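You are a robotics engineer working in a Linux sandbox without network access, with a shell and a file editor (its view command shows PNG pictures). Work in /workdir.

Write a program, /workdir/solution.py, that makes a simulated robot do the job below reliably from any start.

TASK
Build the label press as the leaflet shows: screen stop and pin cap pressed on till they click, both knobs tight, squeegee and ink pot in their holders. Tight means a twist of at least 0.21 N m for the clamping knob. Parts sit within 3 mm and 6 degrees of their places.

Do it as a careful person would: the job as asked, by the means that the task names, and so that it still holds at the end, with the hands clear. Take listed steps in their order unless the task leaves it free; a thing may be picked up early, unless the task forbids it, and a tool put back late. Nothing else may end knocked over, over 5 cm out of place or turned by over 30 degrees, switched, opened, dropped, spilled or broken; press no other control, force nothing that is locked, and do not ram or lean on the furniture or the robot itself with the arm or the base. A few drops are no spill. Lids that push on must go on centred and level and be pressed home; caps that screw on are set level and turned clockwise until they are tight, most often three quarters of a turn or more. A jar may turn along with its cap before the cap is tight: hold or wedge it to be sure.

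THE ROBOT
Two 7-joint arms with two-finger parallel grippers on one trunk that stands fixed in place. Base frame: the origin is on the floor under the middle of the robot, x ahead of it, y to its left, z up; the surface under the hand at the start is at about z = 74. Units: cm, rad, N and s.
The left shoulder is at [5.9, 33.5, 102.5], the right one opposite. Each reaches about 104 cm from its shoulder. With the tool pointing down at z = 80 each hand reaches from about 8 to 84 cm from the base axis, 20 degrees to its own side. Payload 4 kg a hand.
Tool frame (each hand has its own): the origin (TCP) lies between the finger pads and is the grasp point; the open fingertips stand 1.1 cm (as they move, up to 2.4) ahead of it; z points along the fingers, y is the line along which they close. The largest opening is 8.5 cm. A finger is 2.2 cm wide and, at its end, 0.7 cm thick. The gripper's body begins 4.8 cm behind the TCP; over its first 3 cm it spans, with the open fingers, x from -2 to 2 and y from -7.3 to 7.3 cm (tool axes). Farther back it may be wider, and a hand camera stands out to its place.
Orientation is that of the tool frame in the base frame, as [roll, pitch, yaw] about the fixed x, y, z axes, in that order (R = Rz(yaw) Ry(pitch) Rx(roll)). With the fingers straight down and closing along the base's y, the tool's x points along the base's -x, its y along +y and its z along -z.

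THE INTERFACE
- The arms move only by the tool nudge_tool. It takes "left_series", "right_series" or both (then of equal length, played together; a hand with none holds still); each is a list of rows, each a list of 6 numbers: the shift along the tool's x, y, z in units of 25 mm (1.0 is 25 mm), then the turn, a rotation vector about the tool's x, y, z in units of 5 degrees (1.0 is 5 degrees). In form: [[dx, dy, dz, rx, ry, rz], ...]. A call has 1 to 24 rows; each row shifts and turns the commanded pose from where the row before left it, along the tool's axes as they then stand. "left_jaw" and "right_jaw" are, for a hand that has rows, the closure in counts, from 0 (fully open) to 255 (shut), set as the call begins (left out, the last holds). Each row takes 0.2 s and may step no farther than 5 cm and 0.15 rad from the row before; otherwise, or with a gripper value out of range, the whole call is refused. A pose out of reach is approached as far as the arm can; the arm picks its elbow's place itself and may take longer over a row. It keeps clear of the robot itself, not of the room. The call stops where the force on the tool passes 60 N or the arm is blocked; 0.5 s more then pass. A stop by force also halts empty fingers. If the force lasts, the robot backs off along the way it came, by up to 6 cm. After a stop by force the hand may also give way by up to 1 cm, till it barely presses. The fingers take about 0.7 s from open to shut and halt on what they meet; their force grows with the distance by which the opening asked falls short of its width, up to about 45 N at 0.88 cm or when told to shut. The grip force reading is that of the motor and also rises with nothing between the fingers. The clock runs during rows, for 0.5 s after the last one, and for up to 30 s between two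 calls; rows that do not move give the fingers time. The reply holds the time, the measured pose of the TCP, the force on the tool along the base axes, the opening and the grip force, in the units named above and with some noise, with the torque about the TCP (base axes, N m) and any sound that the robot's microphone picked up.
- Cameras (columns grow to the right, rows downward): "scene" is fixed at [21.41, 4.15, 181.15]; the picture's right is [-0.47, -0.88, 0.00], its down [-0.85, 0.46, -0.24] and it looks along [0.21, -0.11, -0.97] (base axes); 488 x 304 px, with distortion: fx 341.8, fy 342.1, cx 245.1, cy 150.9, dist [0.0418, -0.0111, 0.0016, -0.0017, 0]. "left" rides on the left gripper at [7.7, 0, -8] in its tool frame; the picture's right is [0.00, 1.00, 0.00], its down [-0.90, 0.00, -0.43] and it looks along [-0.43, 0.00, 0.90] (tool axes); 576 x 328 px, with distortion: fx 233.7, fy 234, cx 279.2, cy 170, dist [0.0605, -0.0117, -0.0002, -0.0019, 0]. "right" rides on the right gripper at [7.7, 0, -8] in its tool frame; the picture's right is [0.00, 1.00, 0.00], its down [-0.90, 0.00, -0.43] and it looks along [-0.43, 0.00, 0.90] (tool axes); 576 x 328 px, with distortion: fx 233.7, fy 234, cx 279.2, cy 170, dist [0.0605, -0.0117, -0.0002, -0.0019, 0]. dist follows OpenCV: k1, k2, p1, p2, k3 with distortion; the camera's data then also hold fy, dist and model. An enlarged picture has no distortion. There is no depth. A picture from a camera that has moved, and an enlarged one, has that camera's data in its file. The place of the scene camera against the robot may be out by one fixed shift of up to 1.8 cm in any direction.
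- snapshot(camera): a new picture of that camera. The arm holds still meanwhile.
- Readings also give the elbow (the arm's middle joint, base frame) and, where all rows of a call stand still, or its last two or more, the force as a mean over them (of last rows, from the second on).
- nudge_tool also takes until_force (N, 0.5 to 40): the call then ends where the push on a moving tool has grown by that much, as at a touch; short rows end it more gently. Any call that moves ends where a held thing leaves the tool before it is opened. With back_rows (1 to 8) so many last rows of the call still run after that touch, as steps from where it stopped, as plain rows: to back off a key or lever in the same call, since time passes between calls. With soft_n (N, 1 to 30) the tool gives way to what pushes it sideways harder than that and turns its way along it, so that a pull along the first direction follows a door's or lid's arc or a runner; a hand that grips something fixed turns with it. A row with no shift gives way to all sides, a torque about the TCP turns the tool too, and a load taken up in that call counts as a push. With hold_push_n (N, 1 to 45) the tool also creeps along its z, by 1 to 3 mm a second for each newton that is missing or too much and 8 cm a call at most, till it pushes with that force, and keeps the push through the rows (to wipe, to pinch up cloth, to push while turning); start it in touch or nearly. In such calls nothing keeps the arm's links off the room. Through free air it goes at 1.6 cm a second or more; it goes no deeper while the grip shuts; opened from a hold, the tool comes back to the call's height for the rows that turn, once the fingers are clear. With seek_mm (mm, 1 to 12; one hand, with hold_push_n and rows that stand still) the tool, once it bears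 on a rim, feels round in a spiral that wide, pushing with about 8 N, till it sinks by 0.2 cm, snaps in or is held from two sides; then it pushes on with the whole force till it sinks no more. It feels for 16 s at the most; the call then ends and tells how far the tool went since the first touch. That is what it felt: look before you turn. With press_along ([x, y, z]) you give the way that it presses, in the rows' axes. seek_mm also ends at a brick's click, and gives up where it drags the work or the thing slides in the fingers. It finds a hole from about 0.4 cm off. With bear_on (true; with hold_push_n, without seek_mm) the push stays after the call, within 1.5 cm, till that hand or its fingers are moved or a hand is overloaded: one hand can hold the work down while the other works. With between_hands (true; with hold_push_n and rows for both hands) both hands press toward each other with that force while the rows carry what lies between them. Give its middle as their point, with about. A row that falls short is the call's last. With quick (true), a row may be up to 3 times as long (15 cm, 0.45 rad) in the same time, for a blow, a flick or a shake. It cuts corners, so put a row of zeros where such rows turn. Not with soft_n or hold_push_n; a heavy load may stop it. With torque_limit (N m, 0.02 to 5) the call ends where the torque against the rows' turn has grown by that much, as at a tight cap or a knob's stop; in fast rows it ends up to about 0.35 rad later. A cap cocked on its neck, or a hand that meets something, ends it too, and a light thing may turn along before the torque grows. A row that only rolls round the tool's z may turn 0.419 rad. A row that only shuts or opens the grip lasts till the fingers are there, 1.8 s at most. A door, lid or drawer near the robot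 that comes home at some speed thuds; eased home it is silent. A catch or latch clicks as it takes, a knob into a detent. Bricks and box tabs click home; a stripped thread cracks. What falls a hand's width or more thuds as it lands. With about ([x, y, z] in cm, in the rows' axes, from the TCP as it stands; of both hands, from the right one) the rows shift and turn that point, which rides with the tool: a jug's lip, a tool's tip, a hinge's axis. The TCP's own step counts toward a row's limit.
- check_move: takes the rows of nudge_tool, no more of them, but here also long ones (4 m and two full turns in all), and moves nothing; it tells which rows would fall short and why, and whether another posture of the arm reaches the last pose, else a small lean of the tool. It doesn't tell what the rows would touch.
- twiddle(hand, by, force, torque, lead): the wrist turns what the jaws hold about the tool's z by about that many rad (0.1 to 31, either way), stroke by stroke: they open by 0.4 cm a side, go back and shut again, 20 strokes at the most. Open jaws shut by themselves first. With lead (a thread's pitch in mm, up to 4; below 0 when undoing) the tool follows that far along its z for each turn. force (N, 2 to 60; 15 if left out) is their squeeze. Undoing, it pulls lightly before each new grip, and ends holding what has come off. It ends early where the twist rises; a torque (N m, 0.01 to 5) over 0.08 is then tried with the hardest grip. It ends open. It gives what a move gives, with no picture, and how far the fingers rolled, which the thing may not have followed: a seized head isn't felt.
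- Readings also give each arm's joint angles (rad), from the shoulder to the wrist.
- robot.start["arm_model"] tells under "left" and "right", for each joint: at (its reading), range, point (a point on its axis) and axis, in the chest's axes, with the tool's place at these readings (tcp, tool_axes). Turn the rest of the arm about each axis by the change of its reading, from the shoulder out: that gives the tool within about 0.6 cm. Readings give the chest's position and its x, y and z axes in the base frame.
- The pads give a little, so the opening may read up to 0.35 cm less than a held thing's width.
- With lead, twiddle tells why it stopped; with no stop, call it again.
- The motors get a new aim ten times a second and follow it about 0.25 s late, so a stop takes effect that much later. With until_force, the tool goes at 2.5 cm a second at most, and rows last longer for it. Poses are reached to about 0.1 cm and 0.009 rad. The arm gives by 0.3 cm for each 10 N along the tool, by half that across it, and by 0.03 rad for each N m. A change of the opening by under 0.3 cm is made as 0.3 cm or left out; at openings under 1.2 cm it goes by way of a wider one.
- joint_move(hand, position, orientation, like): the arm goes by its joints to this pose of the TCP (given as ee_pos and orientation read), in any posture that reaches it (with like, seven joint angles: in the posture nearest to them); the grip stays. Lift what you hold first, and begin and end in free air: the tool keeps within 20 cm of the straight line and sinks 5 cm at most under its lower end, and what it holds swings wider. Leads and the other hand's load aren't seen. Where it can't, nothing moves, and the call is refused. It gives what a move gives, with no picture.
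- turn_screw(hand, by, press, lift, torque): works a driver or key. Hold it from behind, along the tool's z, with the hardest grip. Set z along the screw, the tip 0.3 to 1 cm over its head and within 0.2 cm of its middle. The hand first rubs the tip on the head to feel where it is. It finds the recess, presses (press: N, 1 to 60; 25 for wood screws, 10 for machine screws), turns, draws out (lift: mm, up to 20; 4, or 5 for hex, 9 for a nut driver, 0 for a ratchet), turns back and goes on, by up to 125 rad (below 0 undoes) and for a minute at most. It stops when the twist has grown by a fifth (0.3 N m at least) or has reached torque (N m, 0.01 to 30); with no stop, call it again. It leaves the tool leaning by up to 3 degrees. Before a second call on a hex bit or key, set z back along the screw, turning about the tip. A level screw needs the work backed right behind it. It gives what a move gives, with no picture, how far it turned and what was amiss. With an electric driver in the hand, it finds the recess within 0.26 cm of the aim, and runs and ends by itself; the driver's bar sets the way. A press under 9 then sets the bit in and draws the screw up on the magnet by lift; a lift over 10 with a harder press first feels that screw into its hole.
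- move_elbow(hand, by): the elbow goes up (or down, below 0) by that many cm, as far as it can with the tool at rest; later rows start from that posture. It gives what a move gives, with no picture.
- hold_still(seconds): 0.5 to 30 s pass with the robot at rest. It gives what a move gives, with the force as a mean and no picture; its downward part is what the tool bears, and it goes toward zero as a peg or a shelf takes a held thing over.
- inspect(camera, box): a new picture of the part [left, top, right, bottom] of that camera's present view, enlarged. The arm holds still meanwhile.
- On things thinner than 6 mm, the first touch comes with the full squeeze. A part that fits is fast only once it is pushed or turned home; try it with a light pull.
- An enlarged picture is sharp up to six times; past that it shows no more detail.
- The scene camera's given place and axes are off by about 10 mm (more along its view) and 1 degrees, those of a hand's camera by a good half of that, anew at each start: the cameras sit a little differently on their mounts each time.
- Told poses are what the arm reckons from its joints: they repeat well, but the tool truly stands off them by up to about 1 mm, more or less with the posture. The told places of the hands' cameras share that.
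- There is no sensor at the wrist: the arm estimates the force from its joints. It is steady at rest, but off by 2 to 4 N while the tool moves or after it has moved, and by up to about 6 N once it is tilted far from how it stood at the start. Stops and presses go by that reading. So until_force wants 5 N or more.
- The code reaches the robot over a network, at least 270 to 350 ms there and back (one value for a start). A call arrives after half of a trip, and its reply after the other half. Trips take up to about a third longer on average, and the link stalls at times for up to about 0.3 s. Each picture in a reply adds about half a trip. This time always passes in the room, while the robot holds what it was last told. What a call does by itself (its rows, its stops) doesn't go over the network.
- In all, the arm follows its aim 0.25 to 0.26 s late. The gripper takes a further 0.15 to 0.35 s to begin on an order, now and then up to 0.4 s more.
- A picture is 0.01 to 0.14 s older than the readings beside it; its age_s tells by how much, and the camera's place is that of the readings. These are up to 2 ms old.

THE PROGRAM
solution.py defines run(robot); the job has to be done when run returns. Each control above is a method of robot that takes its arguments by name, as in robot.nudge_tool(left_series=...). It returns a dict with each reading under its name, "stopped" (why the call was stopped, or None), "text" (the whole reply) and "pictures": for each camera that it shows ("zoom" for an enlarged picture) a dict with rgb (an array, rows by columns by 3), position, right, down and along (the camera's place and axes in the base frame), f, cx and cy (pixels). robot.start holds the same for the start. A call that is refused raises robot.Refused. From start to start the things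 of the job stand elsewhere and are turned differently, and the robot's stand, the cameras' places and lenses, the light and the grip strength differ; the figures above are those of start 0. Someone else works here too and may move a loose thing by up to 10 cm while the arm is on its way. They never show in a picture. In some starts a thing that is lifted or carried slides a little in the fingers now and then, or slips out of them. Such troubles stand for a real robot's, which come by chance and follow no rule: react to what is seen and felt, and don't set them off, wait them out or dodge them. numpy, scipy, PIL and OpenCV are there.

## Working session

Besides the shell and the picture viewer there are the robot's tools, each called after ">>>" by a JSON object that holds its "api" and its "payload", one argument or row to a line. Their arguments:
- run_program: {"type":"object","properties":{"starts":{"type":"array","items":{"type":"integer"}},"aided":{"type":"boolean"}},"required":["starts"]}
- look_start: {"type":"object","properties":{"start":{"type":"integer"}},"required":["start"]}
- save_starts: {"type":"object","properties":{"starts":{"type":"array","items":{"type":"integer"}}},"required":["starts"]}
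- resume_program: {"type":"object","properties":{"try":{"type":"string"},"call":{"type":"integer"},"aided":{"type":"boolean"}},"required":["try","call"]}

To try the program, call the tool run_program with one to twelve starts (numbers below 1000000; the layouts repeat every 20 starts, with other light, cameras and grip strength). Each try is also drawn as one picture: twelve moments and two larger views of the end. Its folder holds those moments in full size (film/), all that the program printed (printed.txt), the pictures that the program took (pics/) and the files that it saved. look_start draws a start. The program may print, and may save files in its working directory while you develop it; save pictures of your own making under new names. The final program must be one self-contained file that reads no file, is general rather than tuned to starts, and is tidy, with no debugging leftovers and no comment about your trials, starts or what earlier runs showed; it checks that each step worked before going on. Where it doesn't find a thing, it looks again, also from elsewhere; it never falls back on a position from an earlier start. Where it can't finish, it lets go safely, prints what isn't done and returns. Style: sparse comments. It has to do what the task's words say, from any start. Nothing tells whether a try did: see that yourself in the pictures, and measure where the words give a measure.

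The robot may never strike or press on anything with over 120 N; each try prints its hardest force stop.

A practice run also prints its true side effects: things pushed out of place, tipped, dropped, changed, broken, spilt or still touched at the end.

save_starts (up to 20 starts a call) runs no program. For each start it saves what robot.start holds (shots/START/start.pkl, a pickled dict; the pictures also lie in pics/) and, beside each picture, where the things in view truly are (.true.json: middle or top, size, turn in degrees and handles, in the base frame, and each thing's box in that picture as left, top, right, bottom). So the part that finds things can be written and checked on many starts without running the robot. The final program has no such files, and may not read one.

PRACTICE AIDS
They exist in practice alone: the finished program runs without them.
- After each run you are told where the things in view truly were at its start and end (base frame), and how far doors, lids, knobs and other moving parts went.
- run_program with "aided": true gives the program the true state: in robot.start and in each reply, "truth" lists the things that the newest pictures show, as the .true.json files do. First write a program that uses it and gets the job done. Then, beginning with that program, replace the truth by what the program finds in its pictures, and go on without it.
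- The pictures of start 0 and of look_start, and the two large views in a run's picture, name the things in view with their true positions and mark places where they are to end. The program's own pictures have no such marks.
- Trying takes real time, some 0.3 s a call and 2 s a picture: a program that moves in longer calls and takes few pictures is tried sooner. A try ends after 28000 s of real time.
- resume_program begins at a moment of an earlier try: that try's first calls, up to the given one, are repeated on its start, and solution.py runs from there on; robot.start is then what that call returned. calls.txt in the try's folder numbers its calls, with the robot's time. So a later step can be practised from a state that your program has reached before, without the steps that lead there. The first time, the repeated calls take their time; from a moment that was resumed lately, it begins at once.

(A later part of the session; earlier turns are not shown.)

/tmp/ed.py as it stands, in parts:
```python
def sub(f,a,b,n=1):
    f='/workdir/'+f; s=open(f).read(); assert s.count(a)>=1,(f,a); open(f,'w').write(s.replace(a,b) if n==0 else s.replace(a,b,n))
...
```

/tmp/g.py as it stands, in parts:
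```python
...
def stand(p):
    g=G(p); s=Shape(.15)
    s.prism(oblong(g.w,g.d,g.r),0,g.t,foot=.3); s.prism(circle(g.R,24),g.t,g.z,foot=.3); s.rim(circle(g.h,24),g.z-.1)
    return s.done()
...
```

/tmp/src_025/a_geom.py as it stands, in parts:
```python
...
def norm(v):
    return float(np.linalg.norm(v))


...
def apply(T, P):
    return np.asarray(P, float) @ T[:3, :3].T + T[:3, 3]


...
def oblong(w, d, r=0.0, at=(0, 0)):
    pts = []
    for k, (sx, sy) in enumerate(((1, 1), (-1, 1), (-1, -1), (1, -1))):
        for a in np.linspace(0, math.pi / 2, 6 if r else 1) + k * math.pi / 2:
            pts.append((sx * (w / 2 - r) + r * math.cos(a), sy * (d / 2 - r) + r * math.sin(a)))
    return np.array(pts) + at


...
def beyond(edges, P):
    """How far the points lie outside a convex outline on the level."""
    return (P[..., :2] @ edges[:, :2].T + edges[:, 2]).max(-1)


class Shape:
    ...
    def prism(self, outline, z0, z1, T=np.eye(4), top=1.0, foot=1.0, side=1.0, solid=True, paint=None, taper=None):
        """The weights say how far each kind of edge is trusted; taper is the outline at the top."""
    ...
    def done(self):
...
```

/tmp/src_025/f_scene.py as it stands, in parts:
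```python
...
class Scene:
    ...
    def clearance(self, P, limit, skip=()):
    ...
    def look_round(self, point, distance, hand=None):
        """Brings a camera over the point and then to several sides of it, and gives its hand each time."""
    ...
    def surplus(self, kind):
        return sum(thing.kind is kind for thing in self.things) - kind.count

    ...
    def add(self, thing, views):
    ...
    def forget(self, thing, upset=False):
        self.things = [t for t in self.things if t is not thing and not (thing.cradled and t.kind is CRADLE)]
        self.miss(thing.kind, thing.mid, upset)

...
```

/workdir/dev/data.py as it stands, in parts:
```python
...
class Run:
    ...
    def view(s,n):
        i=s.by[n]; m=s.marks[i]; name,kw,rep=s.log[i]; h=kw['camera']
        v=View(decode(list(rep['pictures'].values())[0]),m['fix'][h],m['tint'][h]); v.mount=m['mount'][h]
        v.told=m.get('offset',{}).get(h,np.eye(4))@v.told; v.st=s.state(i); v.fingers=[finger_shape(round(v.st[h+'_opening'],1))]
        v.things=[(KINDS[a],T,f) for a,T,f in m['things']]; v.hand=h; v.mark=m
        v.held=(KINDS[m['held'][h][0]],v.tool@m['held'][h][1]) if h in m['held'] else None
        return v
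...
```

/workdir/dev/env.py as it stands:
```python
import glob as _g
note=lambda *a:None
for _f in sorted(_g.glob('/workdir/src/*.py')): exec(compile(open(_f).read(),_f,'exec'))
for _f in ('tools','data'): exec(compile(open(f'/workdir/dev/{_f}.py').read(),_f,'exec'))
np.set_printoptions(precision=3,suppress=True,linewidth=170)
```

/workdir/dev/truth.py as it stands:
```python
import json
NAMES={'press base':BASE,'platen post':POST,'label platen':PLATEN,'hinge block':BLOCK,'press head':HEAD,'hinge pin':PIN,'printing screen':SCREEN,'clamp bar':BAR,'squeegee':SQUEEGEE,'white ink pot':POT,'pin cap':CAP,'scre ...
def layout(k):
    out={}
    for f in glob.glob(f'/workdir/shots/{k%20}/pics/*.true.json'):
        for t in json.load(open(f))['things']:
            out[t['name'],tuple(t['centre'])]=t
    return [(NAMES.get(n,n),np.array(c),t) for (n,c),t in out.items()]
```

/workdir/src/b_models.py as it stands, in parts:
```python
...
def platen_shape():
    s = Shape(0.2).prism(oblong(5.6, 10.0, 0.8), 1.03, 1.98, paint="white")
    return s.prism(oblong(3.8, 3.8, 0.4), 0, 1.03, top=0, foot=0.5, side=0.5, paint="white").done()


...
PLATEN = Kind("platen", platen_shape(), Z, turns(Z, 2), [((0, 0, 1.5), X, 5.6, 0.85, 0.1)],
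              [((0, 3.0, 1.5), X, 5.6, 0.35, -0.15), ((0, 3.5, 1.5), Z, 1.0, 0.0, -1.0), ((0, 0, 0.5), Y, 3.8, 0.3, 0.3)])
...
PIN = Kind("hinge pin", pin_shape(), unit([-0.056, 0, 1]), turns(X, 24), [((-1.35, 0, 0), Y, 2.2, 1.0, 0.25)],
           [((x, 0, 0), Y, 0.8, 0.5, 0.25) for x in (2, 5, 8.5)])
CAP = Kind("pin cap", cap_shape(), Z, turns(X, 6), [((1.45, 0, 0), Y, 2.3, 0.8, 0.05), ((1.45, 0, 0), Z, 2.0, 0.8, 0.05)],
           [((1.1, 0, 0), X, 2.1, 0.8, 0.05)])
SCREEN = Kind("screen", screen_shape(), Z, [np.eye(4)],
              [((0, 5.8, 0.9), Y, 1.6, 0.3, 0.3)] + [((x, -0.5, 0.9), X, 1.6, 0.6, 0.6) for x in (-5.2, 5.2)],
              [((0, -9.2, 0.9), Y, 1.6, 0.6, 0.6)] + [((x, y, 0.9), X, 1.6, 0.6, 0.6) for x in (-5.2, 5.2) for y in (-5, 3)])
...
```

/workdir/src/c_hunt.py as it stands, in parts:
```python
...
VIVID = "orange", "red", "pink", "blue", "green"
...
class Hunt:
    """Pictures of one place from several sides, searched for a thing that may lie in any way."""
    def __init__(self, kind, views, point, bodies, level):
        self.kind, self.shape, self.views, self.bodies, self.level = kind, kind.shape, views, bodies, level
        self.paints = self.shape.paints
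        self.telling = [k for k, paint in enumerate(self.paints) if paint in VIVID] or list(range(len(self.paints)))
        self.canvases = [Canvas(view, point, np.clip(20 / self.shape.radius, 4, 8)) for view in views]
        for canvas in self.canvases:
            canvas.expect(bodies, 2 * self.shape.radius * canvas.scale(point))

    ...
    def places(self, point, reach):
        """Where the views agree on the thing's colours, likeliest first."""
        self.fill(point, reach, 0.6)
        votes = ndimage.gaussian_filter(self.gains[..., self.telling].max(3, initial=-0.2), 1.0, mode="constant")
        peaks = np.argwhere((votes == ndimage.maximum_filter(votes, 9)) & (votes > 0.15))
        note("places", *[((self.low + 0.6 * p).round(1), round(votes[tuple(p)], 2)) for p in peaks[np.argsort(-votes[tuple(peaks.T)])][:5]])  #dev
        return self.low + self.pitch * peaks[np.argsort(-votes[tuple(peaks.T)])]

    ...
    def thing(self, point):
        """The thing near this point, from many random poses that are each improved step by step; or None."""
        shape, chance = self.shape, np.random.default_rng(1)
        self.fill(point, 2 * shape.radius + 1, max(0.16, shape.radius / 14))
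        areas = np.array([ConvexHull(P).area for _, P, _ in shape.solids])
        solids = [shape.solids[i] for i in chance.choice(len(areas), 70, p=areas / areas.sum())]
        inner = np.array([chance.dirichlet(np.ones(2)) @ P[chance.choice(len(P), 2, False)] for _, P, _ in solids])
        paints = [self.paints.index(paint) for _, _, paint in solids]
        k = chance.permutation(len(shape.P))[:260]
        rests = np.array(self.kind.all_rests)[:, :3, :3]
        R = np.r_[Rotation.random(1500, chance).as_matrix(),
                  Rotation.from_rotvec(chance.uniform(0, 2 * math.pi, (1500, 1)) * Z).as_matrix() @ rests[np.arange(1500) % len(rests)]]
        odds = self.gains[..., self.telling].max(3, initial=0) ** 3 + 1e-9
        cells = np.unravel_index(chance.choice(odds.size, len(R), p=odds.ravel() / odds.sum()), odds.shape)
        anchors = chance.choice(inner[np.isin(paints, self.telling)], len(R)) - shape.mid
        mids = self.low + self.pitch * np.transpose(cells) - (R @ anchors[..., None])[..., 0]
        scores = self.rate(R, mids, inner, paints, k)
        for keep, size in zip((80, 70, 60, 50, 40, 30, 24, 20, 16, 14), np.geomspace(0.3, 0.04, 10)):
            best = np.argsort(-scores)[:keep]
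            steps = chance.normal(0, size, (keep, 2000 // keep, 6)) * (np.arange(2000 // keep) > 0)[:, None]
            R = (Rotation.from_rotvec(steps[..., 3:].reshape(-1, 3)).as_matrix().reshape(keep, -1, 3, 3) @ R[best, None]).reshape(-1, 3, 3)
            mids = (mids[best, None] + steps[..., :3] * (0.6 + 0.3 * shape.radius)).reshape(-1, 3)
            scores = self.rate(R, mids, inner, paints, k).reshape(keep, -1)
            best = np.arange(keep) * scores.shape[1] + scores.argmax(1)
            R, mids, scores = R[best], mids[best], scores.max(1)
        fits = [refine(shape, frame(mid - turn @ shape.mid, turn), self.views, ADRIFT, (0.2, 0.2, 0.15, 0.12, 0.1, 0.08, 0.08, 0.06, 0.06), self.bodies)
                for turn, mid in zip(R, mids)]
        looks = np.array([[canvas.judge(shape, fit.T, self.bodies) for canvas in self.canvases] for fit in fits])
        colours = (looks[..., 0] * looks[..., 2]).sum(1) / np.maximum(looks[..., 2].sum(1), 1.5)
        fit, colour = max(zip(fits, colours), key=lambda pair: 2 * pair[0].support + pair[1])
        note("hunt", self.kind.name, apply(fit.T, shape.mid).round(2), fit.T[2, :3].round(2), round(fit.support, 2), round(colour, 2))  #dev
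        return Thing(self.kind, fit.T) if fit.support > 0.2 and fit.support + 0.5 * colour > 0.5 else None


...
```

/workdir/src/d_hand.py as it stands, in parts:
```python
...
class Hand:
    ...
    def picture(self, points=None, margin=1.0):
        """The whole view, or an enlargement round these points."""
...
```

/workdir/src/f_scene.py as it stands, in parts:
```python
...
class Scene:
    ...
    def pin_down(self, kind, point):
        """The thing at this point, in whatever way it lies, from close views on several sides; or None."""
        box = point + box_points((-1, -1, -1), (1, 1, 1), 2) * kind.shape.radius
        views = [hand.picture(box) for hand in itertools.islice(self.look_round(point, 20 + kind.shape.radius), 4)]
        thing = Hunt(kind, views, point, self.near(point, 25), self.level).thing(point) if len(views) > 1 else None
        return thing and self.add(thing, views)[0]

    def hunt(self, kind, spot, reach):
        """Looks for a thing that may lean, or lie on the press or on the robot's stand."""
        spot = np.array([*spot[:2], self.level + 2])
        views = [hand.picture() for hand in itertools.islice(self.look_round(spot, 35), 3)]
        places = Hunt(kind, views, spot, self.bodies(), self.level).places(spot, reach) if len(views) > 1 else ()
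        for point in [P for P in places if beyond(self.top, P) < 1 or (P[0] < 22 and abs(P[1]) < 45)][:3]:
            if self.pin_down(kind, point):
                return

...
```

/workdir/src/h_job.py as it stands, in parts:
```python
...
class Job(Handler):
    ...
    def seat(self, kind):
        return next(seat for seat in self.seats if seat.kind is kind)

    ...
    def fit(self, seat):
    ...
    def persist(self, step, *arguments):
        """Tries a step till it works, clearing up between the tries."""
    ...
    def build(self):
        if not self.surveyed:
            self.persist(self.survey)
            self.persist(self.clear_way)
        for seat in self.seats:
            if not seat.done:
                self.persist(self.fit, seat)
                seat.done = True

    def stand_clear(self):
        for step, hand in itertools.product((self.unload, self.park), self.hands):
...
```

View /workdir/view/a.png

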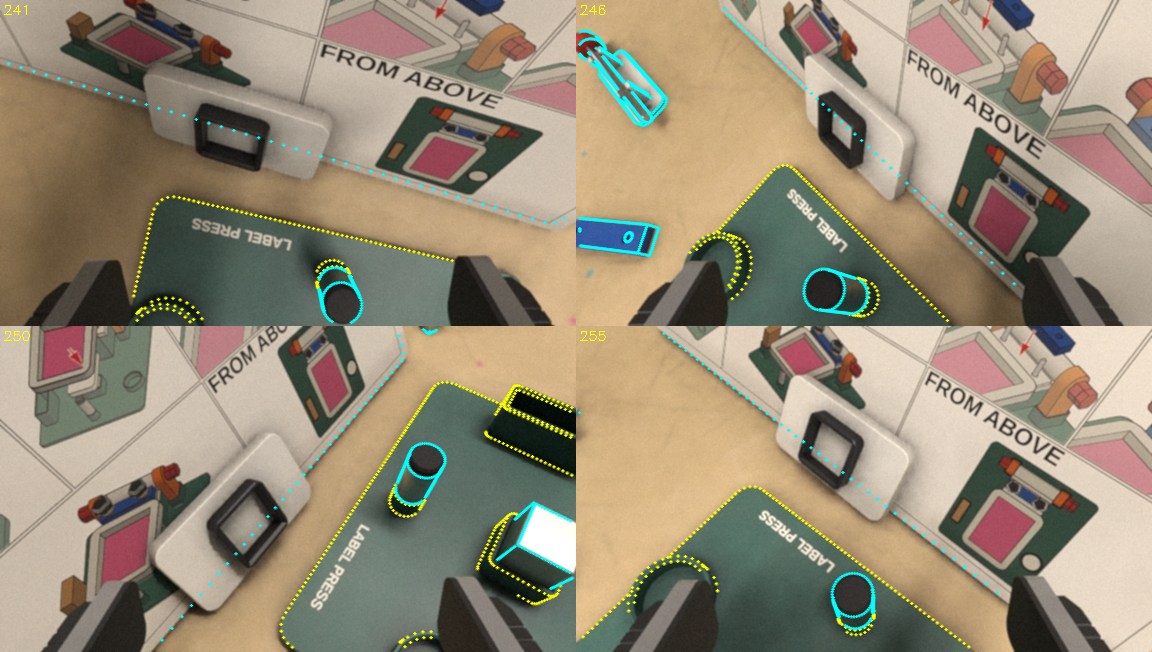

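```bash
cd /workdir && cat > /tmp/p.py <<'EOF'
exec(open('/tmp/ed.py').read())
f='src/b_models.py'
sub(f,'''    return s.prism(oblong(3.8, 3.8, 0.4), 0, 1.03, top=0, foot=0.5, side=0.5, paint="white").done()
''','''    s.prism(oblong(3.8, 3.8, 0.4), 0.02, 1.03, top=0.5, foot=0.5, side=0.5, paint="black")
    return s.prism(oblong(2.2, 2.2), 0, 0.02, top=0, foot=0, side=0, paint="white").done()
''')
f='src/c_hunt.py'
sub(f,'''        self.telling = [k for k, paint in enumerate(self.paints) if paint in VIVID] or list(range(len(self.paints)))
''','''        self.areas = np.array([ConvexHull(P).area for _, P, _ in self.shape.solids])
        self.telling = self.paints.index(next((paint for paint in VIVID if paint in self.paints), self.shape.solids[self.areas.argmax()][2]))
''')
sub(f,"self.gains[..., self.telling].max(3, initial=-0.2)","np.maximum(self.gains[..., self.telling], -0.2)")
sub(f,"self.gains[..., self.telling].max(3, initial=0) ** 3","np.maximum(self.gains[..., self.telling], 0) ** 3")
sub(f,'''        areas = np.array([ConvexHull(P).area for _, P, _ in shape.solids])
        solids = [shape.solids[i] for i in chance.choice(len(areas), 70, p=areas / areas.sum())]
''','''        solids = [shape.solids[i] for i in chance.choice(len(self.areas), 70, p=self.areas / self.areas.sum())]
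''')
sub(f,"paints = [self.paints.index(paint) for _, _, paint in solids]","paints = np.array([self.paints.index(paint) for _, _, paint in solids])")
sub(f,"inner[np.isin(paints, self.telling)]","inner[paints == self.telling]")
sub(f,"if fit.support > 0.2 and fit.support + 0.5 * colour > 0.5 else None","if fit.support > 0.25 and fit.support + 0.5 * colour > 0.55 else None")
f='src/f_scene.py'
sub(f,'''        return thing and self.add(thing, views)[0]
''','''        rests = thing and self.in_bounds(thing.mid) and abs(self.clearance(apply(thing.T, kind.shape.P), 1)) < 0.7
        return self.add(thing, views)[0] if rests else None

    def in_bounds(self, point):
        """Whether the point lies over the table or over the robot's stand."""
        return beyond(self.top, point) < 1 or (point[0] < 22 and abs(point[1]) < 45)
''')
sub(f,'''        views = [hand.picture() for hand in itertools.islice(self.look_round(spot, 35), 3)]
''','''        for double in [t for t in self.things if not t.fitted and self.surplus(t.kind) > 0 and norm(t.mid - spot) < reach]:
            self.forget(double)
        views = [hand.picture() for hand in itertools.islice(self.look_round(spot, 35), 3)]
''')
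sub(f,"for point in [P for P in places if beyond(self.top, P) < 1 or (P[0] < 22 and abs(P[1]) < 45)][:3]:","for point in itertools.islice(filter(self.in_bounds, places), 3):")
f='src/h_job.py'
sub(f,'''            if not seat.done:
                self.persist(self.fit, seat)
''','''            if not seat.done:
                if seat.kind is SCREEN and self.upset:
                    self.persist(self.fit, self.seat(PLATEN))  # whatever fell may have knocked it off
                self.persist(self.fit, seat)
''')
EOF
python3 /tmp/p.py; ./build.sh dev; OMP_NUM_THREADS=1 timeout 560 python3 /tmp/th.py "platen,press head,screen stop,knob" | sed 's/was .*|//'; cat > /tmp/a.py <<'EOF'
exec(open('dev/env.py').read())
note=print
for d,kind,ns,spot in (('025_start145',PIN,(435,440,445),(37,-33.5,76)),('025_start150',PIN,(386,392,397),(39.3,-21.2,76)),('025_start142',PLATEN,(228,233,237),(62.3,-15.3,76))):
    R=Run(d); vs=[R.view(n) for n in ns if n in R.by]; v=vs[-1]
    bodies=[(k.shape,T) for k,T,f in v.things if k is not CAP or f]
    Hunt(kind,vs,np.array(spot),bodies,v.mark['level']).places(np.array(spot),24)
EOF
python3 /tmp/a.py | sed 's/array//g; s/np.float..//g'
```

```text
2687 solution.py
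113 platen  now [ 19.9 -37.2 75. ] [ 0.07 -0.05 1. ] 0.11 0.52 False
113 platen  now [ 21.8 -34.8 75.7] [ 0.5 -0.08 0.86] 0.14 0.46 False
113 platen  now [ 25.7 -13.1 78.2] [-0.09 -0.95 0.3 ] 0.18 0.71 False
113 platen  now [71.6 46.7 90.6] [0.15 0.99 0.02] 0.16 0.29 False
118 knob  now [ 20.1 -37.6 75.2] [-0.01 -0.03 1. ] 0.53 0.59 True
140 screen stop  now [ 51.9 -16. 75.6] [ 0.54 -0.84 0.01] 0.61 0.63 True
142 platen  now [ 66.4 -15.5 77. ] [ 0.83 -0.01 -0.55] 0.4 0.22 False
142 platen  now [ 66.4 -15.5 77. ] [-0.84 -0. -0.55] 0.46 0.13 False
142 platen  now [95.1 35.2 75.6] [-0.57 0.1 0.82] 0.33 0.14 False
142 platen  now [ 18.3 -15.6 78.6] [ 0.03 -0.98 -0.19] 0.32 0.0 False
144 press head  now [ 47.2 -32.2 76.2] [0.07 0.07 0.99] 0.57 0.92 True
146 screen stop  now [15.7 -7.8 75.1] [ 0.59 0.75 -0.29] 0.23 0.44 False
146 screen stop  now [17.4 -5.4 74.8] [ 0.93 -0.34 0.1 ] 0.29 0.09 False
146 screen stop  now [17.2 0.7 75.7] [ 0.55 -0.68 -0.48] 0.18 0.23 False
146 screen stop  now [ 15.9 -43.9 75.2] [-0.86 0.2 0.48] 0.14 0.44 False
147 platen  now [ 39.8 -31.1 75.8] [0. 0.1 1. ] 0.66 0.93 True
149 press head  now [ 34.4 -15.8 77.1] [-0. -0.72 -0.69] 0.43 0.71 True
149 press head  now [ 34.4 -14.6 78. ] [ 0.02 -0.95 0.31] 0.24 0.76 False
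149 knob  now [ 21.6 -22.2 75.3] [ 0.65 -0.74 0.18] 0.5 0.46 True
places (([ 34. , -25.7,  76.3]), (0.26)) (([ 46.6, -44.3,  74.5]), (0.21))
places (([ 43.5, -15.2,  75.7]), (0.45)) (([ 44.7, -44.6,  79.3]), (0.19))
places (([ 65.3, -18.9,  75.7]), (0.34)) (([ 65.9, -11.1,  74.5]), (0.24))
```

```bash
cd /workdir && OMP_NUM_THREADS=1 timeout 570 python3 dev/t_id2.py N platen | tail -8
```

```text
009_start40 92 platen False -> None | good None | rival screen 87.61 0.47 0.02 0.79
87 of 88
platen             n 43 colour [0.71 0.87 0.92] support [0.59 0.7  0.87] share [0.99 1.   1.  ]
platen post        n 44 colour [0.41 0.55 0.7 ] support [0.26 0.34 0.5 ] share [0.57 0.92 1.  ]
```

```bash
cd /workdir && sed -i 's/fit.support + 0.5 \* colour > 0.55 else None/fit.support + 0.4 * colour > 0.5 else None/' src/c_hunt.py && cat /tmp/d0.py && ./res.sh /tmp/d0.py dev/drop.py
```

```text
DROP=()
2730 solution.py
```

>>> {"api": "run_program", "payload": {
  "starts": [212,200,201,202,203,204,205,206,207,208,209,210],
  "aided": true
}}

```text
start 212: the program ran to its end; ended at 991 s after 600 calls; force stops 0; side effects: none; picture: runs/026_start212/film.png
truly, at the start (base frame, cm): press base middle [44.6, -16.5, 77.3], turned -171.0 degrees; platen post middle [44.8, 11.7, 76.0], turned 64.0 degrees; label platen middle [49.1, 28.8, 75.0], turned 17.0 degrees; hinge block middle [52.1, 1.6, 77.7], turned 35.0 degrees; hinge block middle [30.1, -35.0, 77.7], turned 108.0 degrees; press head middle [54.0, -48.1, 75.7], turned 120.0 degrees; hinge pin middle [51.4, 13.4, 76.4], turned 0.0 degrees; printing screen middle [31.8, -60.8, 74.7], turned -159.0 degrees; clamp bar middle [23.3, 36.2, 74.5], turned 178.0 degrees; squeegee middle [33.8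, 31.9, 74.9], turned -70.0 degrees; white ink pot middle [34.1, 21.8, 76.0], turned -58.0 degrees; pin cap middle [50.8, -35.0, 75.0], turned 75.0 degrees; screen stop middle [33.5, 38.7, 74.9], turned -172.0 degrees; clamping knob middle [56.6, -36.9, 75.1], turned 91.0 degrees; clamping knob middle [27.5, -21.0, 75.1], turned 80.0 degrees; leaflet middle [73.6, -6.9, 87.3], turned -89.0 degrees
truly, at the end (base frame, cm): press base middle [42.4, -16.5, 77.3], turned -172.0 degrees; label platen middle [42.0, -13.4, 78.7], turned 8.0 degrees; hinge block middle [38.5, -27.6, 78.4], turned -172.0 degrees; hinge block middle [49.2, -26.2, 78.4], turned -172.0 degrees; press head middle [43.6, -25.0, 80.9], turned -172.0 degrees; hinge pin middle [51.4, 13.4, 76.4], turned 0.0 degrees; printing screen middle [31.8, -60.8, 74.7], turned -159.0 degrees; clamp bar middle [23.3, 36.2, 74.5], turned 178.0 degrees; squeegee middle [33.8, 31.9, 74.9], turned -70.0 degrees; white ink pot middle [34.1, 21.8, 76.0], turned -58.0 degrees; pin cap middle [50.8, -35.0, 75.0], turned 75.0 degrees; screen stop middle [40.9, -5.9, 77.4], turned 52.0 degrees; clamping knob middle [56.6, -36.9, 75.1], turned 91.0 degrees; clamping knob middle [27.5, -21.0, 75.1], turned 80.0 degrees
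the hinge block slipped out of the fingers
the left arm can't get there
the hinge block slipped out of the fingers
the left arm can't get there
the fingers have no room to fit the hinge pin
the fingers have no room to fit the hinge pin
the fingers have no room to fit the hinge pin
the fingers have no room to fit the hinge pin
the fingers have no room to fit the hinge pin
the fingers have no room to fit the hinge pin
the fingers have no room to fit the hinge pin
Stopping: the fingers have no room to fit the hinge pin
Not done: hinge pin, pin cap, screen, clamp bar, knob, knob, ink pot, squeegee
# worst 63.26 platen post unseen; hinge pin [-12.71 -38.87  -4.2 ] t0 y0; pin cap [-13.12   8.98  -5.6 ] t0 y0; screen [16.61 44.   -6.09] t0 y13; clamp bar [ 11.65 -61.83  -6.55] t0 y-10; knob [-8.34 15.16 -7.65] t0 y0; knob [12.29 -4.6  -7.65] t0 y0; ink pot [ -5.96 -34.08  -0.78] t0 y0; squeegee [ 11.14 -44.12  -3.1 ] t0 y12
# real 1042 s, waiting 954 s; robot 990 s

start 200: the program ran to its end; ended at 1458 s after 696 calls; force stops 0; side effects: none; picture: runs/026_start200/film.png
truly, at the start (base frame, cm): press base middle [50.4, -18.0, 77.3], turned -96.0 degrees; platen post middle [39.2, -1.1, 76.0], turned -30.0 degrees; label platen middle [45.2, 11.7, 75.0], turned -50.0 degrees; hinge block middle [69.6, -2.4, 77.7], turned 156.0 degrees; hinge block middle [59.1, -2.1, 77.7], turned 116.0 degrees; press head middle [65.3, -43.9, 75.7], turned 162.0 degrees; hinge pin middle [66.4, 13.3, 76.4], turned 0.0 degrees; printing screen middle [47.0, -48.9, 74.7], turned 84.0 degrees; clamp bar middle [44.3, 34.5, 74.5], turned 97.0 degrees; squeegee middle [48.7, 22.8, 74.9], turned -97.0 degrees; white ink pot middle [61.5, 31.0, 76.0],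 turned -6.0 degrees; pin cap middle [68.9, -23.2, 75.0], turned 97.0 degrees; screen stop middle [56.8, 9.4, 74.9], turned -2.0 degrees; clamping knob middle [40.8, -36.2, 75.1], turned -54.0 degrees; clamping knob middle [76.4, -33.0, 75.1], turned 169.0 degrees
truly, at the end (base frame, cm): press base middle [50.4, -18.0, 77.3], turned -96.0 degrees; label platen middle [47.3, -17.7, 78.7], turned 84.0 degrees; hinge block middle [60.3, -24.5, 78.4], turned 84.0 degrees; hinge block middle [61.5, -13.9, 78.4], turned -97.0 degrees; press head middle [58.9, -19.0, 80.9], turned -96.0 degrees; hinge pin middle [60.9, -18.8, 80.4], turned 174.0 degrees; printing screen middle [48.8, -17.9, 80.7], turned -96.0 degrees; clamp bar middle [57.4, -18.8, 80.9], turned 84.0 degrees; squeegee middle [46.4, -8.2, 77.9], turned 84.0 degrees; white ink pot middle [44.6, -26.3, 76.7], turned 32.0 degrees; pin cap middle [60.0, -26.4, 80.4], turned 174.0 degrees; screen stop middle [39.8, -16.9, 77.4], turned -78.0 degrees; clamping knob middle [57.8, -15.8, 82.6], turned -38.0 degrees; clamping knob middle [57.1, -21.8, 82.6], turned 35.0 degrees
The press is built.
# worst 0.21 platen post unseen
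# real 2160 s, waiting 2090 s; robot 1458 s

start 201: the program ran to its end; ended at 1797 s after 890 calls; force stops 0; side effects: none; picture: runs/026_start201/film.png
truly, at the start (base frame, cm): press base middle [37.4, -19.7, 77.3], turned -90.0 degrees; platen post middle [37.9, 20.5, 76.0], turned -9.0 degrees; label platen middle [25.5, 2.2, 75.0], turned 143.0 degrees; hinge block middle [41.9, 13.7, 77.7], turned 127.0 degrees; hinge block middle [60.4, -18.7, 77.7], turned -155.0 degrees; press head middle [51.3, -41.2, 75.7], turned -82.0 degrees; hinge pin middle [51.4, 13.4, 76.4], turned 0.0 degrees; printing screen middle [34.2, -47.3, 74.7], turned -91.0 degrees; clamp bar middle [28.4, 20.2, 74.5], turned 17.0 degrees; squeegee middle [48.1, 27.2, 74.9], turned -77.0 degrees; white ink pot middle [31.7, 37.6, 76.0], turned -36.0 degrees; pin cap middle [33.7, -38.2, 75.0], turned 99.0 degrees; screen stop middle [64.7, 20.6, 74.9], turned -86.0 degrees; clamping knob middle [20.1, -12.7, 75.1], turned -20.0 degrees; clamping knob middle [20.9, -35.3, 75.1], turned 16.0 degrees; leaflet middle [74.4, -9.4, 87.3], turned -86.0 degrees
truly, at the end (base frame, cm): press base middle [37.5, -20.2, 77.3], turned -92.0 degrees; platen post middle [34.3, -20.1, 76.7], turned 178.0 degrees; label platen middle [34.4, -20.1, 78.7], turned -92.0 degrees; hinge block middle [47.8, -26.0, 78.4], turned 88.0 degrees; hinge block middle [48.2, -15.3, 78.4], turned 88.0 degrees; press head middle [46.0, -20.6, 80.9], turned -92.0 degrees; hinge pin middle [48.0, -20.3, 80.4], turned 178.0 degrees; printing screen middle [36.0, -20.1, 80.7], turned -92.0 degrees; clamp bar middle [44.5, -20.6, 80.9], turned 88.0 degrees; squeegee middle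 [32.8, -10.8, 77.9], turned 88.0 degrees; white ink pot middle [32.2, -29.0, 76.7], turned -27.0 degrees; pin cap middle [47.7, -28.0, 80.4], turned 178.0 degrees; screen stop middle [26.8, -19.9, 77.4], turned 163.0 degrees; clamping knob middle [44.5, -23.5, 82.6], turned -39.0 degrees; clamping knob middle [44.7, -17.5, 82.6], turned 106.0 degrees
the base is not where it was
the pin cap lies otherwise than was thought
the clamp bar does not go in
The press is built.
# worst 0.27 hinge pin [ 0.14 -0.   -0.2 ] t0 y0; pin cap [ 0.16 -0.09 -0.2 ] t0 y0; clamp bar [ 0.21  0.01 -0.15] t0 y0
# real 2706 s, waiting 2630 s; robot 1796 s

start 202: the program ran to its end; ended at 2188 s after 996 calls; force stops 0; side effects: none; picture: runs/026_start202/film.png
truly, at the start (base frame, cm): press base middle [48.6, -23.1, 77.3], turned 90.0 degrees; platen post middle [27.4, 11.5, 76.0], turned 112.0 degrees; label platen middle [44.8, 7.8, 75.0], turned 174.0 degrees; hinge block middle [32.7, 3.7, 77.7], turned 60.0 degrees; hinge block middle [29.2, -16.3, 77.7], turned 9.0 degrees; press head middle [67.7, -44.2, 75.7], turned 156.0 degrees; hinge pin middle [56.4, 8.4, 76.4], turned 0.0 degrees; printing screen middle [34.4, -46.4, 74.7], turned -2.0 degrees; clamp bar middle [47.4, -3.3, 74.5], turned 126.0 degrees; squeegee middle [35.9, 26.0, 74.9], turned -121.0 degrees; white ink pot middle [35.5, 9.9, 76.0], turned -174.0 degrees; pin cap middle [49.6, -39.5, 75.0], turned 76.0 degrees; screen stop middle [57.8, 33.0, 74.9], turned -18.0 degrees; clamping knob middle [47.5, -48.8, 75.1], turned -25.0 degrees; leaflet middle [76.0, -15.3, 87.3], turned -94.0 degrees
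truly, at the end (base frame, cm): press base middle [48.6, -23.1, 77.3], turned 90.0 degrees; hinge block middle [38.1, -17.6, 78.4], turned -90.0 degrees; hinge block middle [38.2, -28.4, 78.4], turned 90.0 degrees; press head middle [40.1, -22.9, 80.9], turned 89.0 degrees; hinge pin middle [38.1, -23.4, 80.5], turned 180.0 degrees; printing screen middle [50.1, -23.1, 80.7], turned 90.0 degrees; clamp bar middle [41.5, -22.9, 80.9], turned 90.0 degrees; squeegee middle [53.6, -32.4, 77.9], turned 90.0 degrees; white ink pot middle [53.7, -14.1, 76.7], turned 65.0 degrees; pin cap middle [38.2, -15.6, 80.5], turned 180.0 degrees; clamping knob middle [41.6, -20.0, 82.6], turned -143.0 degrees; clamping knob middle [41.5, -26.0, 82.6], turned 71.0 degrees
the clamp bar does not go in
the clamp bar does not go in
the clamp bar does not go in
the clamp bar does not go in
the fingers missed the knob
The press is built.
# worst 0.22 screen stop unseen; platen post unseen; platen unseen; clamp bar [ 0.13  0.1  -0.15] t0 y0
# real 3797 s, waiting 3704 s; robot 2188 s

start 203: the program ran to its end; ended at 1660 s after 769 calls; force stops 0; side effects: none; picture: runs/026_start203/film.png
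truly, at the start (base frame, cm): press base middle [55.4, -17.7, 77.3], turned 97.0 degrees; platen post middle [36.4, -8.2, 76.0], turned -157.0 degrees; label platen middle [47.5, 14.6, 75.0], turned 136.0 degrees; hinge block middle [64.4, 0.8, 77.7], turned 179.0 degrees; hinge block middle [52.2, -41.0, 77.7], turned 37.0 degrees; press head middle [63.8, -59.3, 75.7], turned -93.0 degrees; hinge pin middle [66.4, 13.3, 76.4], turned 0.0 degrees; printing screen middle [47.9, -57.8, 74.7], turned -13.0 degrees; clamp bar middle [43.1, 35.4, 74.5], turned -152.0 degrees; squeegee middle [58.0, 31.6, 74.9], turned -101.0 degrees; white ink pot middle [58.6, 20.3, 76.0], turned 66.0 degrees; pin cap middle [63.2, -35.4, 75.0], turned 111.0 degrees; screen stop middle [73.5, -4.2, 74.9], turned -84.0 degrees; clamping knob middle [40.8, -34.3, 75.1], turned 141.0 degrees; clamping knob middle [73.1, -36.7, 75.1], turned 177.0 degrees
truly, at the end (base frame, cm): press base middle [55.4, -17.7, 77.3], turned 97.0 degrees; hinge block middle [44.4, -13.6, 78.4], turned 97.0 degrees; hinge block middle [45.6, -24.3, 78.4], turned 97.0 degrees; press head middle [46.9, -18.6, 80.9], turned 98.0 degrees; hinge pin middle [45.1, -19.3, 80.4], turned -173.0 degrees; printing screen middle [57.0, -17.4, 80.7], turned 97.0 degrees; clamp bar middle [48.4, -18.4, 80.9], turned -82.0 degrees; squeegee middle [61.5, -26.3, 77.9], turned 97.0 degrees; white ink pot middle [59.3, -8.1, 76.7], turned 118.0 degrees; pin cap middle [44.1, -11.6, 80.4], turned -173.0 degrees; clamping knob middle [48.0, -15.4, 82.6], turned 83.0 degrees; clamping knob middle [48.8, -21.3, 82.6], turned -64.0 degrees
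the clamp bar does not go in
The press is built.
# worst 0.25 screen stop unseen; platen post unseen; platen unseen; hinge pin [ 0.05 -0.08 -0.2 ] t0 y0; pin cap [ 0.14 -0.07 -0.2 ] t0 y0; clamp bar [ 0.2   0.03 -0.15] t0 y1; knob [ 0.18  0.   -0.15] t0 y0
# real 2587 s, waiting 2524 s; robot 1660 s

start 204: the program ran to its end; ended at 1782 s after 818 calls; force stops 0; side effects: none; picture: runs/026_start204/film.png
truly, at the start (base frame, cm): press base middle [44.1, -18.8, 77.3], turned -92.0 degrees; platen post middle [32.8, 16.5, 76.0], turned -30.0 degrees; label platen middle [34.9, 2.0, 75.0], turned -94.0 degrees; hinge block middle [69.3, 2.7, 77.7], turned -30.0 degrees; hinge block middle [63.3, -23.2, 77.7], turned 74.0 degrees; press head middle [65.3, -47.3, 75.7], turned 41.0 degrees; hinge pin middle [61.4, 8.4, 76.4], turned 0.0 degrees; printing screen middle [43.9, -60.0, 74.7], turned -14.0 degrees; clamp bar middle [46.8, 15.6, 74.5], turned -135.0 degrees; squeegee middle [36.6, 24.3, 74.9], turned -74.0 degrees; white ink pot middle [60.3, 22.2, 76.0], turned -3.0 degrees; pin cap middle [64.0, -37.2, 75.0], turned 125.0 degrees; screen stop middle [49.3, 1.3, 74.9], turned -160.0 degrees; clamping knob middle [34.7, -37.0, 75.1], turned 30.0 degrees; clamping knob middle [53.4, -44.2, 75.1], turned 73.0 degrees
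truly, at the end (base frame, cm): press base middle [44.1, -18.8, 77.3], turned -92.0 degrees; hinge block middle [54.3, -24.6, 78.4], turned -92.0 degrees; hinge block middle [54.7, -13.8, 78.4], turned -92.0 degrees; press head middle [52.6, -19.2, 80.9], turned -91.0 degrees; hinge pin middle [54.5, -18.8, 80.5], turned -2.0 degrees; printing screen middle [42.5, -18.9, 80.7], turned -92.0 degrees; clamp bar middle [51.1, -19.3, 80.9], turned -92.0 degrees; squeegee middle [39.4, -9.4, 77.9], turned 88.0 degrees; white ink pot middle [38.8, -27.6, 76.7], turned 52.0 degrees; pin cap middle [54.3, -26.6, 80.5], turned -2.0 degrees; clamping knob middle [51.0, -22.2, 82.6], turned -38.0 degrees; clamping knob middle [51.2, -16.2, 82.6], turned 108.0 degrees
the clamp bar does not go in
the clamp bar does not go in
the fingers missed the ink pot
The press is built.
# worst 0.33 screen stop unseen; platen post unseen; platen unseen; clamp bar [ 0.29  0.01 -0.15] t0 y0
# real 2865 s, waiting 2790 s; robot 1781 s

start 205: the program ran to its end; ended at 1875 s after 1104 calls; force stops 0; side effects: none; picture: runs/026_start205/film.png
truly, at the start (base frame, cm): press base middle [34.3, -28.9, 77.3], turned -94.0 degrees; platen post middle [24.4, 13.1, 76.0], turned -6.0 degrees; label platen middle [23.7, 3.6, 75.0], turned 139.0 degrees; hinge block middle [55.8, -31.8, 77.7], turned 119.0 degrees; hinge block middle [30.6, -46.7, 77.7], turned -44.0 degrees; press head middle [55.3, -55.2, 75.7], turned 105.0 degrees; hinge pin middle [51.4, -1.6, 76.4], turned 0.0 degrees; printing screen middle [32.9, -73.5, 74.7], turned -149.0 degrees; clamp bar middle [24.9, -10.8, 74.5], turned -3.0 degrees; squeegee middle [38.9, 8.4, 74.9], turned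 -120.0 degrees; white ink pot middle [45.4, 22.4, 76.0], turned -56.0 degrees; pin cap middle [46.4, -44.2, 75.0], turned 90.0 degrees; screen stop middle [32.1, -0.9, 74.9], turned 109.0 degrees; clamping knob middle [37.4, -46.3, 75.1], turned -89.0 degrees; clamping knob middle [56.9, -72.2, 75.1], turned -166.0 degrees; leaflet middle [73.6, -35.7, 87.3], turned -82.0 degrees
truly, at the end (base frame, cm): press base middle [34.3, -28.9, 77.3], turned -94.0 degrees; platen post middle [24.4, 13.1, 76.0], turned -6.0 degrees; label platen middle [23.7, 3.6, 75.0], turned 139.0 degrees; hinge block middle [55.8, -31.8, 77.7], turned 119.0 degrees; hinge block middle [30.6, -46.7, 77.7], turned -44.0 degrees; press head middle [55.3, -55.2, 75.7], turned 105.0 degrees; hinge pin middle [51.4, -1.6, 76.4], turned 0.0 degrees; printing screen middle [32.9, -73.5, 74.7], turned -149.0 degrees; clamp bar middle [24.9, -10.8, 74.5], turned -3.0 degrees; squeegee middle [38.9, 8.4, 74.9], turned -120.0 degrees; white ink pot middle [45.4, 22.4, 76.0], turned -56.0 degrees; pin cap middle [46.4, -44.2, 75.0], turned 90.0 degrees; screen stop middle [25.3, 5.2, 77.0], turned 10.0 degrees; clamping knob middle [37.4, -46.3, 75.1], turned -89.0 degrees; clamping knob middle [56.9, -72.2, 75.1], turned -166.0 degrees
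the left arm can't get there
the left arm can't get there
Stopping: the screen stop is not to be found
Not done: screen stop, platen post, platen, hinge block, hinge block, press head, hinge pin, pin cap, screen, clamp bar, knob, knob, ink pot, squeegee
# worst 62.14 screen stop [-33.45  -0.49  -0.46] t0 y0; platen post [-41.27  -9.39  -0.8 ] t0 y-2; platen [-31.75  -9.48  -3.79] t0 y-37; hinge block [ 6.85 11.14 -0.8 ] t0 y33; hinge block [-3.85 11.14 -0.8 ] t0 y33; press head [24.89 14.1  -5.26] t0 y19; hinge pin [-28.02   4.8   -4.2 ] t0 y0; pin cap [ 7.14  2.56 -5.6 ] t0 y0; screen [44.6   3.08 -6.09] t0 y35; clamp bar [-17.45 -17.55  -6.55] t0 y1; knob [20.08 -2.78 -7.65] t0 y0; knob [14.08 -2.78 -7.65] t0 y0; ink pot [-60.81  12.76  -0.78] t0 y0; squeegee [-28.22   7.18  -3.1 ] t0 y-26
# real 2048 s, waiting 1896 s; robot 1874 s

start 206: the program ran to its end; ended at 1566 s after 737 calls; force stops 0; side effects: none; picture: runs/026_start206/film.png
truly, at the start (base frame, cm): press base middle [37.5, -26.0, 77.3], turned -90.0 degrees; platen post middle [20.5, -20.2, 76.0], turned -93.0 degrees; label platen middle [26.5, -7.2, 75.0], turned -150.0 degrees; hinge block middle [49.7, -11.0, 77.7], turned 47.0 degrees; hinge block middle [57.4, -21.2, 77.7], turned 87.0 degrees; press head middle [53.6, -52.8, 75.7], turned -50.0 degrees; hinge pin middle [51.4, 3.4, 76.4], turned 0.0 degrees; printing screen middle [35.0, -54.8, 74.7], turned -89.0 degrees; clamp bar middle [61.9, -3.0, 74.5], turned -122.0 degrees; squeegee middle [25.2, 15.3, 74.9], turned -120.0 degrees; white ink pot middle [37.2, 1.3, 76.0], turned -155.0 degrees; pin cap middle [48.7, -43.9, 75.0], turned 67.0 degrees; screen stop middle [41.6, -8.4, 74.9], turned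 120.0 degrees; clamping knob middle [29.4, -43.8, 75.1], turned -73.0 degrees; clamping knob middle [40.1, -66.5, 75.1], turned 141.0 degrees; leaflet middle [73.9, -32.7, 87.3], turned -95.0 degrees
truly, at the end (base frame, cm): press base middle [37.5, -26.0, 77.3], turned -90.0 degrees; hinge block middle [48.0, -31.4, 78.4], turned -90.0 degrees; hinge block middle [48.0, -20.6, 78.4], turned -90.0 degrees; press head middle [46.0, -26.1, 80.9], turned -90.0 degrees; hinge pin middle [48.0, -25.7, 80.4], turned -180.0 degrees; printing screen middle [36.0, -26.1, 80.7], turned -90.0 degrees; clamp bar middle [44.6, -26.1, 80.9], turned 90.0 degrees; squeegee middle [32.5, -16.7, 77.9], turned 90.0 degrees; white ink pot middle [32.6, -34.9, 76.7], turned -150.0 degrees; pin cap middle [48.0, -33.4, 80.4], turned -180.0 degrees; clamping knob middle [44.5, -23.1, 82.6], turned -101.0 degrees; clamping knob middle [44.6, -29.1, 82.6], turned -178.0 degrees
the fingers missed the squeegee
The press is built.
# worst 0.20 screen stop unseen; platen post unseen; platen unseen
# real 2270 s, waiting 2201 s; robot 1566 s

start 207: the program ran to its end; ended at 1417 s after 676 calls; force stops 0; side effects: none; picture: runs/026_start207/film.png
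truly, at the start (base frame, cm): press base middle [42.3, -18.0, 77.3], turned -97.0 degrees; platen post middle [33.6, -0.9, 76.0], turned -16.0 degrees; label platen middle [32.0, 8.7, 75.0], turned 150.0 degrees; hinge block middle [45.1, 20.3, 77.7], turned 134.0 degrees; hinge block middle [68.2, -47.4, 77.7], turned -60.0 degrees; press head middle [58.8, -40.2, 75.7], turned 17.0 degrees; hinge pin middle [56.4, 13.4, 76.4], turned 0.0 degrees; printing screen middle [41.7, -58.4, 74.7], turned 122.0 degrees; clamp bar middle [29.2, 31.3, 74.5], turned 50.0 degrees; squeegee middle [41.4, 33.5, 74.9], turned -83.0 degrees; white ink pot middle [33.2, 20.3, 76.0], turned 10.0 degrees; pin cap middle [49.3, -38.5, 75.0], turned 121.0 degrees; screen stop middle [47.2, 5.5, 74.9], turned 93.0 degrees; clamping knob middle [38.3, -36.2, 75.1], turned -17.0 degrees; leaflet middle [79.1, -14.2, 87.3], turned -93.0 degrees
truly, at the end (base frame, cm): press base middle [42.3, -18.0, 77.3], turned -97.0 degrees; label platen middle [39.2, -17.6, 78.7], turned -97.0 degrees; hinge block middle [52.1, -24.6, 78.4], turned -97.0 degrees; hinge block middle [53.3, -13.9, 78.4], turned -97.0 degrees; press head middle [50.7, -19.1, 80.9], turned -97.0 degrees; hinge pin middle [52.7, -18.9, 80.4], turned -9.0 degrees; printing screen middle [40.7, -17.9, 80.7], turned -97.0 degrees; clamp bar middle [49.3, -19.0, 80.9], turned -96.0 degrees; squeegee middle [38.4, -8.2, 77.9], turned 83.0 degrees; white ink pot middle [36.3, -26.2, 76.7], turned -63.0 degrees; pin cap middle [51.8, -26.6, 80.5], turned 174.0 degrees; screen stop middle [31.6, -16.8, 77.4], turned -178.0 degrees; clamping knob middle [49.6, -16.0, 82.6], turned -38.0 degrees; clamping knob middle [48.9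, -22.0, 82.6], turned 174.0 degrees
The press is built.
# worst 0.25 platen post unseen; clamp bar [ 0.19  0.07 -0.15] t0 y1
# real 2098 s, waiting 2030 s; robot 1416 s

start 208: the program ran to its end; ended at 2070 s after 980 calls; force stops 0; side effects: none; picture: runs/026_start208/film.png
truly, at the start (base frame, cm): press base middle [36.2, -22.5, 77.3], turned -87.0 degrees; platen post middle [42.4, -2.6, 76.0], turned 97.0 degrees; label platen middle [31.0, 5.1, 75.0], turned 129.0 degrees; hinge block middle [67.9, -1.4, 77.7], turned 133.0 degrees; hinge block middle [23.9, -41.5, 77.7], turned -175.0 degrees; press head middle [52.9, -47.4, 75.7], turned 69.0 degrees; hinge pin middle [51.4, 8.4, 76.4], turned 0.0 degrees; printing screen middle [33.1, -66.6, 74.7], turned -41.0 degrees; clamp bar middle [22.4, 31.2, 74.5], turned 92.0 degrees; squeegee middle [39.2, 20.8, 74.9], turned -111.0 degrees; white ink pot middle [29.5, 16.7, 76.0], turned 76.0 degrees; pin cap middle [43.5, -43.1, 75.0], turned 114.0 degrees; screen stop middle [55.5, -10.5, 74.9], turned 69.0 degrees; clamping knob middle [54.0, -20.1, 75.1], turned 153.0 degrees; clamping knob middle [52.2, -38.6, 75.1], turned -27.0 degrees; leaflet middle [70.1, -31.8, 87.3], turned -89.0 degrees
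truly, at the end (base frame, cm): press base middle [36.2, -22.5, 77.3], turned -87.0 degrees; label platen middle [33.0, -22.6, 78.7], turned -87.0 degrees; hinge block middle [46.3, -16.5, 78.4], turned 93.0 degrees; hinge block middle [47.0, -27.3, 78.4], turned 93.0 degrees; press head middle [44.7, -22.1, 80.9], turned -86.0 degrees; hinge pin middle [46.6, -21.5, 80.4], turned -176.0 degrees; printing screen middle [34.6, -22.7, 80.7], turned -86.0 degrees; clamp bar middle [43.2, -22.3, 80.9], turned 93.0 degrees; squeegee middle [30.7, -13.5, 77.9], turned 93.0 degrees; white ink pot middle [31.7, -31.8, 76.7], turned -56.0 degrees; pin cap middle [47.1, -29.3, 80.4], turned -176.0 degrees; screen stop middle [25.5, -23.1, 77.4], turned -38.0 degrees; clamping knob middle [43.5, -25.2, 82.6], turned 39.0 degrees; clamping knob middle [43.0, -19.2, 82.6], turned -173.0 degrees
the platen slipped out of the fingers
the clamp bar does not go in
the clamp bar does not go in
the squeegee slipped out of the fingers
The press is built.
# worst 0.26 platen post unseen; pin cap unseen; clamp bar [ 0.22 -0.   -0.15] t0 y0; squeegee [-0.01  0.05 -0.1 ] t4 y0
# real 3200 s, waiting 3106 s; robot 2069 s

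start 209: the program ran to its end; ended at 2016 s after 933 calls; force stops 0; side effects: none; picture: runs/026_start209/film.png
truly, at the start (base frame, cm): press base middle [37.5, -21.0, 77.3], turned -90.0 degrees; platen post middle [19.9, -30.7, 76.0], turned -5.0 degrees; label platen middle [27.1, 22.9, 75.0], turned 95.0 degrees; hinge block middle [28.5, 1.0, 77.7], turned -8.0 degrees; hinge block middle [57.0, -24.2, 77.7], turned -27.0 degrees; press head middle [60.2, -47.3, 75.7], turned 11.0 degrees; hinge pin middle [51.4, 8.4, 76.4], turned 0.0 degrees; printing screen middle [40.7, -56.6, 74.7], turned -24.0 degrees; clamp bar middle [25.4, 12.5, 74.5], turned -22.0 degrees; squeegee middle [40.3, 24.2, 74.9], turned -103.0 degrees; white ink pot middle [55.0, 21.6, 76.0], turned 118.0 degrees; pin cap middle [47.9, -38.6, 75.0], turned 106.0 degrees; screen stop middle [36.3, 15.1, 74.9], turned -55.0 degrees; clamping knob middle [55.0, -38.9, 75.1], turned 29.0 degrees; clamping knob middle [31.7, -38.2, 75.1], turned 83.0 degrees; leaflet middle [72.3, -18.9, 87.3], turned -88.0 degrees
truly, at the end (base frame, cm): press base middle [37.5, -21.0, 77.3], turned -90.0 degrees; platen post middle [34.3, -21.0, 76.7], turned 180.0 degrees; hinge block middle [48.0, -15.7, 78.4], turned 90.0 degrees; hinge block middle [48.0, -26.4, 78.4], turned -90.0 degrees; press head middle [46.0, -21.1, 80.9], turned -91.0 degrees; hinge pin middle [48.0, -20.7, 80.4], turned -1.0 degrees; printing screen middle [35.9, -21.0, 80.7], turned -91.0 degrees; clamp bar middle [44.6, -21.1, 80.9], turned -91.0 degrees; squeegee middle [32.5, -11.7, 77.9], turned 90.0 degrees; white ink pot middle [32.5, -30.0, 76.7], turned -56.0 degrees; pin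 cap middle [47.9, -28.4, 80.5], turned 180.0 degrees; screen stop middle [26.8, -21.0, 77.4], turned -58.0 degrees; clamping knob middle [44.5, -24.1, 82.6], turned 38.0 degrees; clamping knob middle [44.6, -18.1, 82.6], turned -102.0 degrees
the left arm can't get there
the left arm can't get there
the platen post slipped out of the fingers
the platen post slipped out of the fingers
the clamp bar does not go in
the clamp bar does not go in
The press is built.
# worst 0.20 platen unseen
# real 3241 s, waiting 3136 s; robot 2015 s

start 210: the program ran to its end; ended at 1429 s after 710 calls; force stops 0; side effects: none; picture: runs/026_start210/film.png
truly, at the start (base frame, cm): press base middle [39.0, -28.1, 77.3], turned -89.0 degrees; platen post middle [49.8, 9.4, 76.0], turned -101.0 degrees; label platen middle [41.1, -4.0, 75.0], turned -117.0 degrees; hinge block middle [59.1, -35.7, 77.7], turned -27.0 degrees; hinge block middle [57.2, -44.9, 77.7], turned 82.0 degrees; press head middle [55.6, -63.2, 75.7], turned 74.0 degrees; hinge pin middle [51.4, -1.6, 76.4], turned 0.0 degrees; printing screen middle [31.9, -67.1, 74.7], turned 16.0 degrees; clamp bar middle [21.5, -16.8, 74.5], turned 98.0 degrees; squeegee middle [39.3, 8.2, 74.9], turned -61.0 degrees; white ink pot middle [21.9, -7.0, 76.0], turned 134.0 degrees; pin cap middle [45.3, -47.7, 75.0], turned 76.0 degrees; screen stop middle [26.3, 7.4, 74.9], turned 144.0 degrees; clamping knob middle [35.5, -48.4, 75.1], turned 62.0 degrees; clamping knob middle [24.8, -49.4, 75.1], turned 57.0 degrees; leaflet middle [74.6, -24.6, 87.3], turned -93.0 degrees
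truly, at the end (base frame, cm): press base middle [39.0, -28.1, 77.3], turned -89.0 degrees; platen post middle [35.9, -28.1, 76.7], turned 0.0 degrees; label platen middle [35.9, -28.1, 78.7], turned -89.0 degrees; hinge block middle [49.6, -33.4, 78.4], turned -89.0 degrees; hinge block middle [49.5, -22.6, 78.4], turned 91.0 degrees; press head middle [47.6, -28.1, 80.9], turned -89.0 degrees; hinge pin middle [49.5, -27.6, 80.4], turned -179.0 degrees; printing screen middle [37.5, -28.2, 80.7], turned -89.0 degrees; clamp bar middle [46.1, -28.1, 80.9], turned -90.0 degrees; squeegee middle [34.0, -18.9, 77.9], turned 91.0 degrees; white ink pot middle [34.1, -37.1, 76.7], turned -59.0 degrees; pin cap middle [49.6, -35.4, 80.4], turned -179.0 degrees; screen stop middle [28.3, -28.2, 77.4], turned 45.0 degrees; clamping knob middle [46.1, -31.1, 82.6], turned -178.0 degrees; clamping knob middle [46.1, -25.1, 82.6], turned 44.0 degrees
The press is built.
# worst 0.22 
# real 1970 s, waiting 1906 s; robot 1428 s
```

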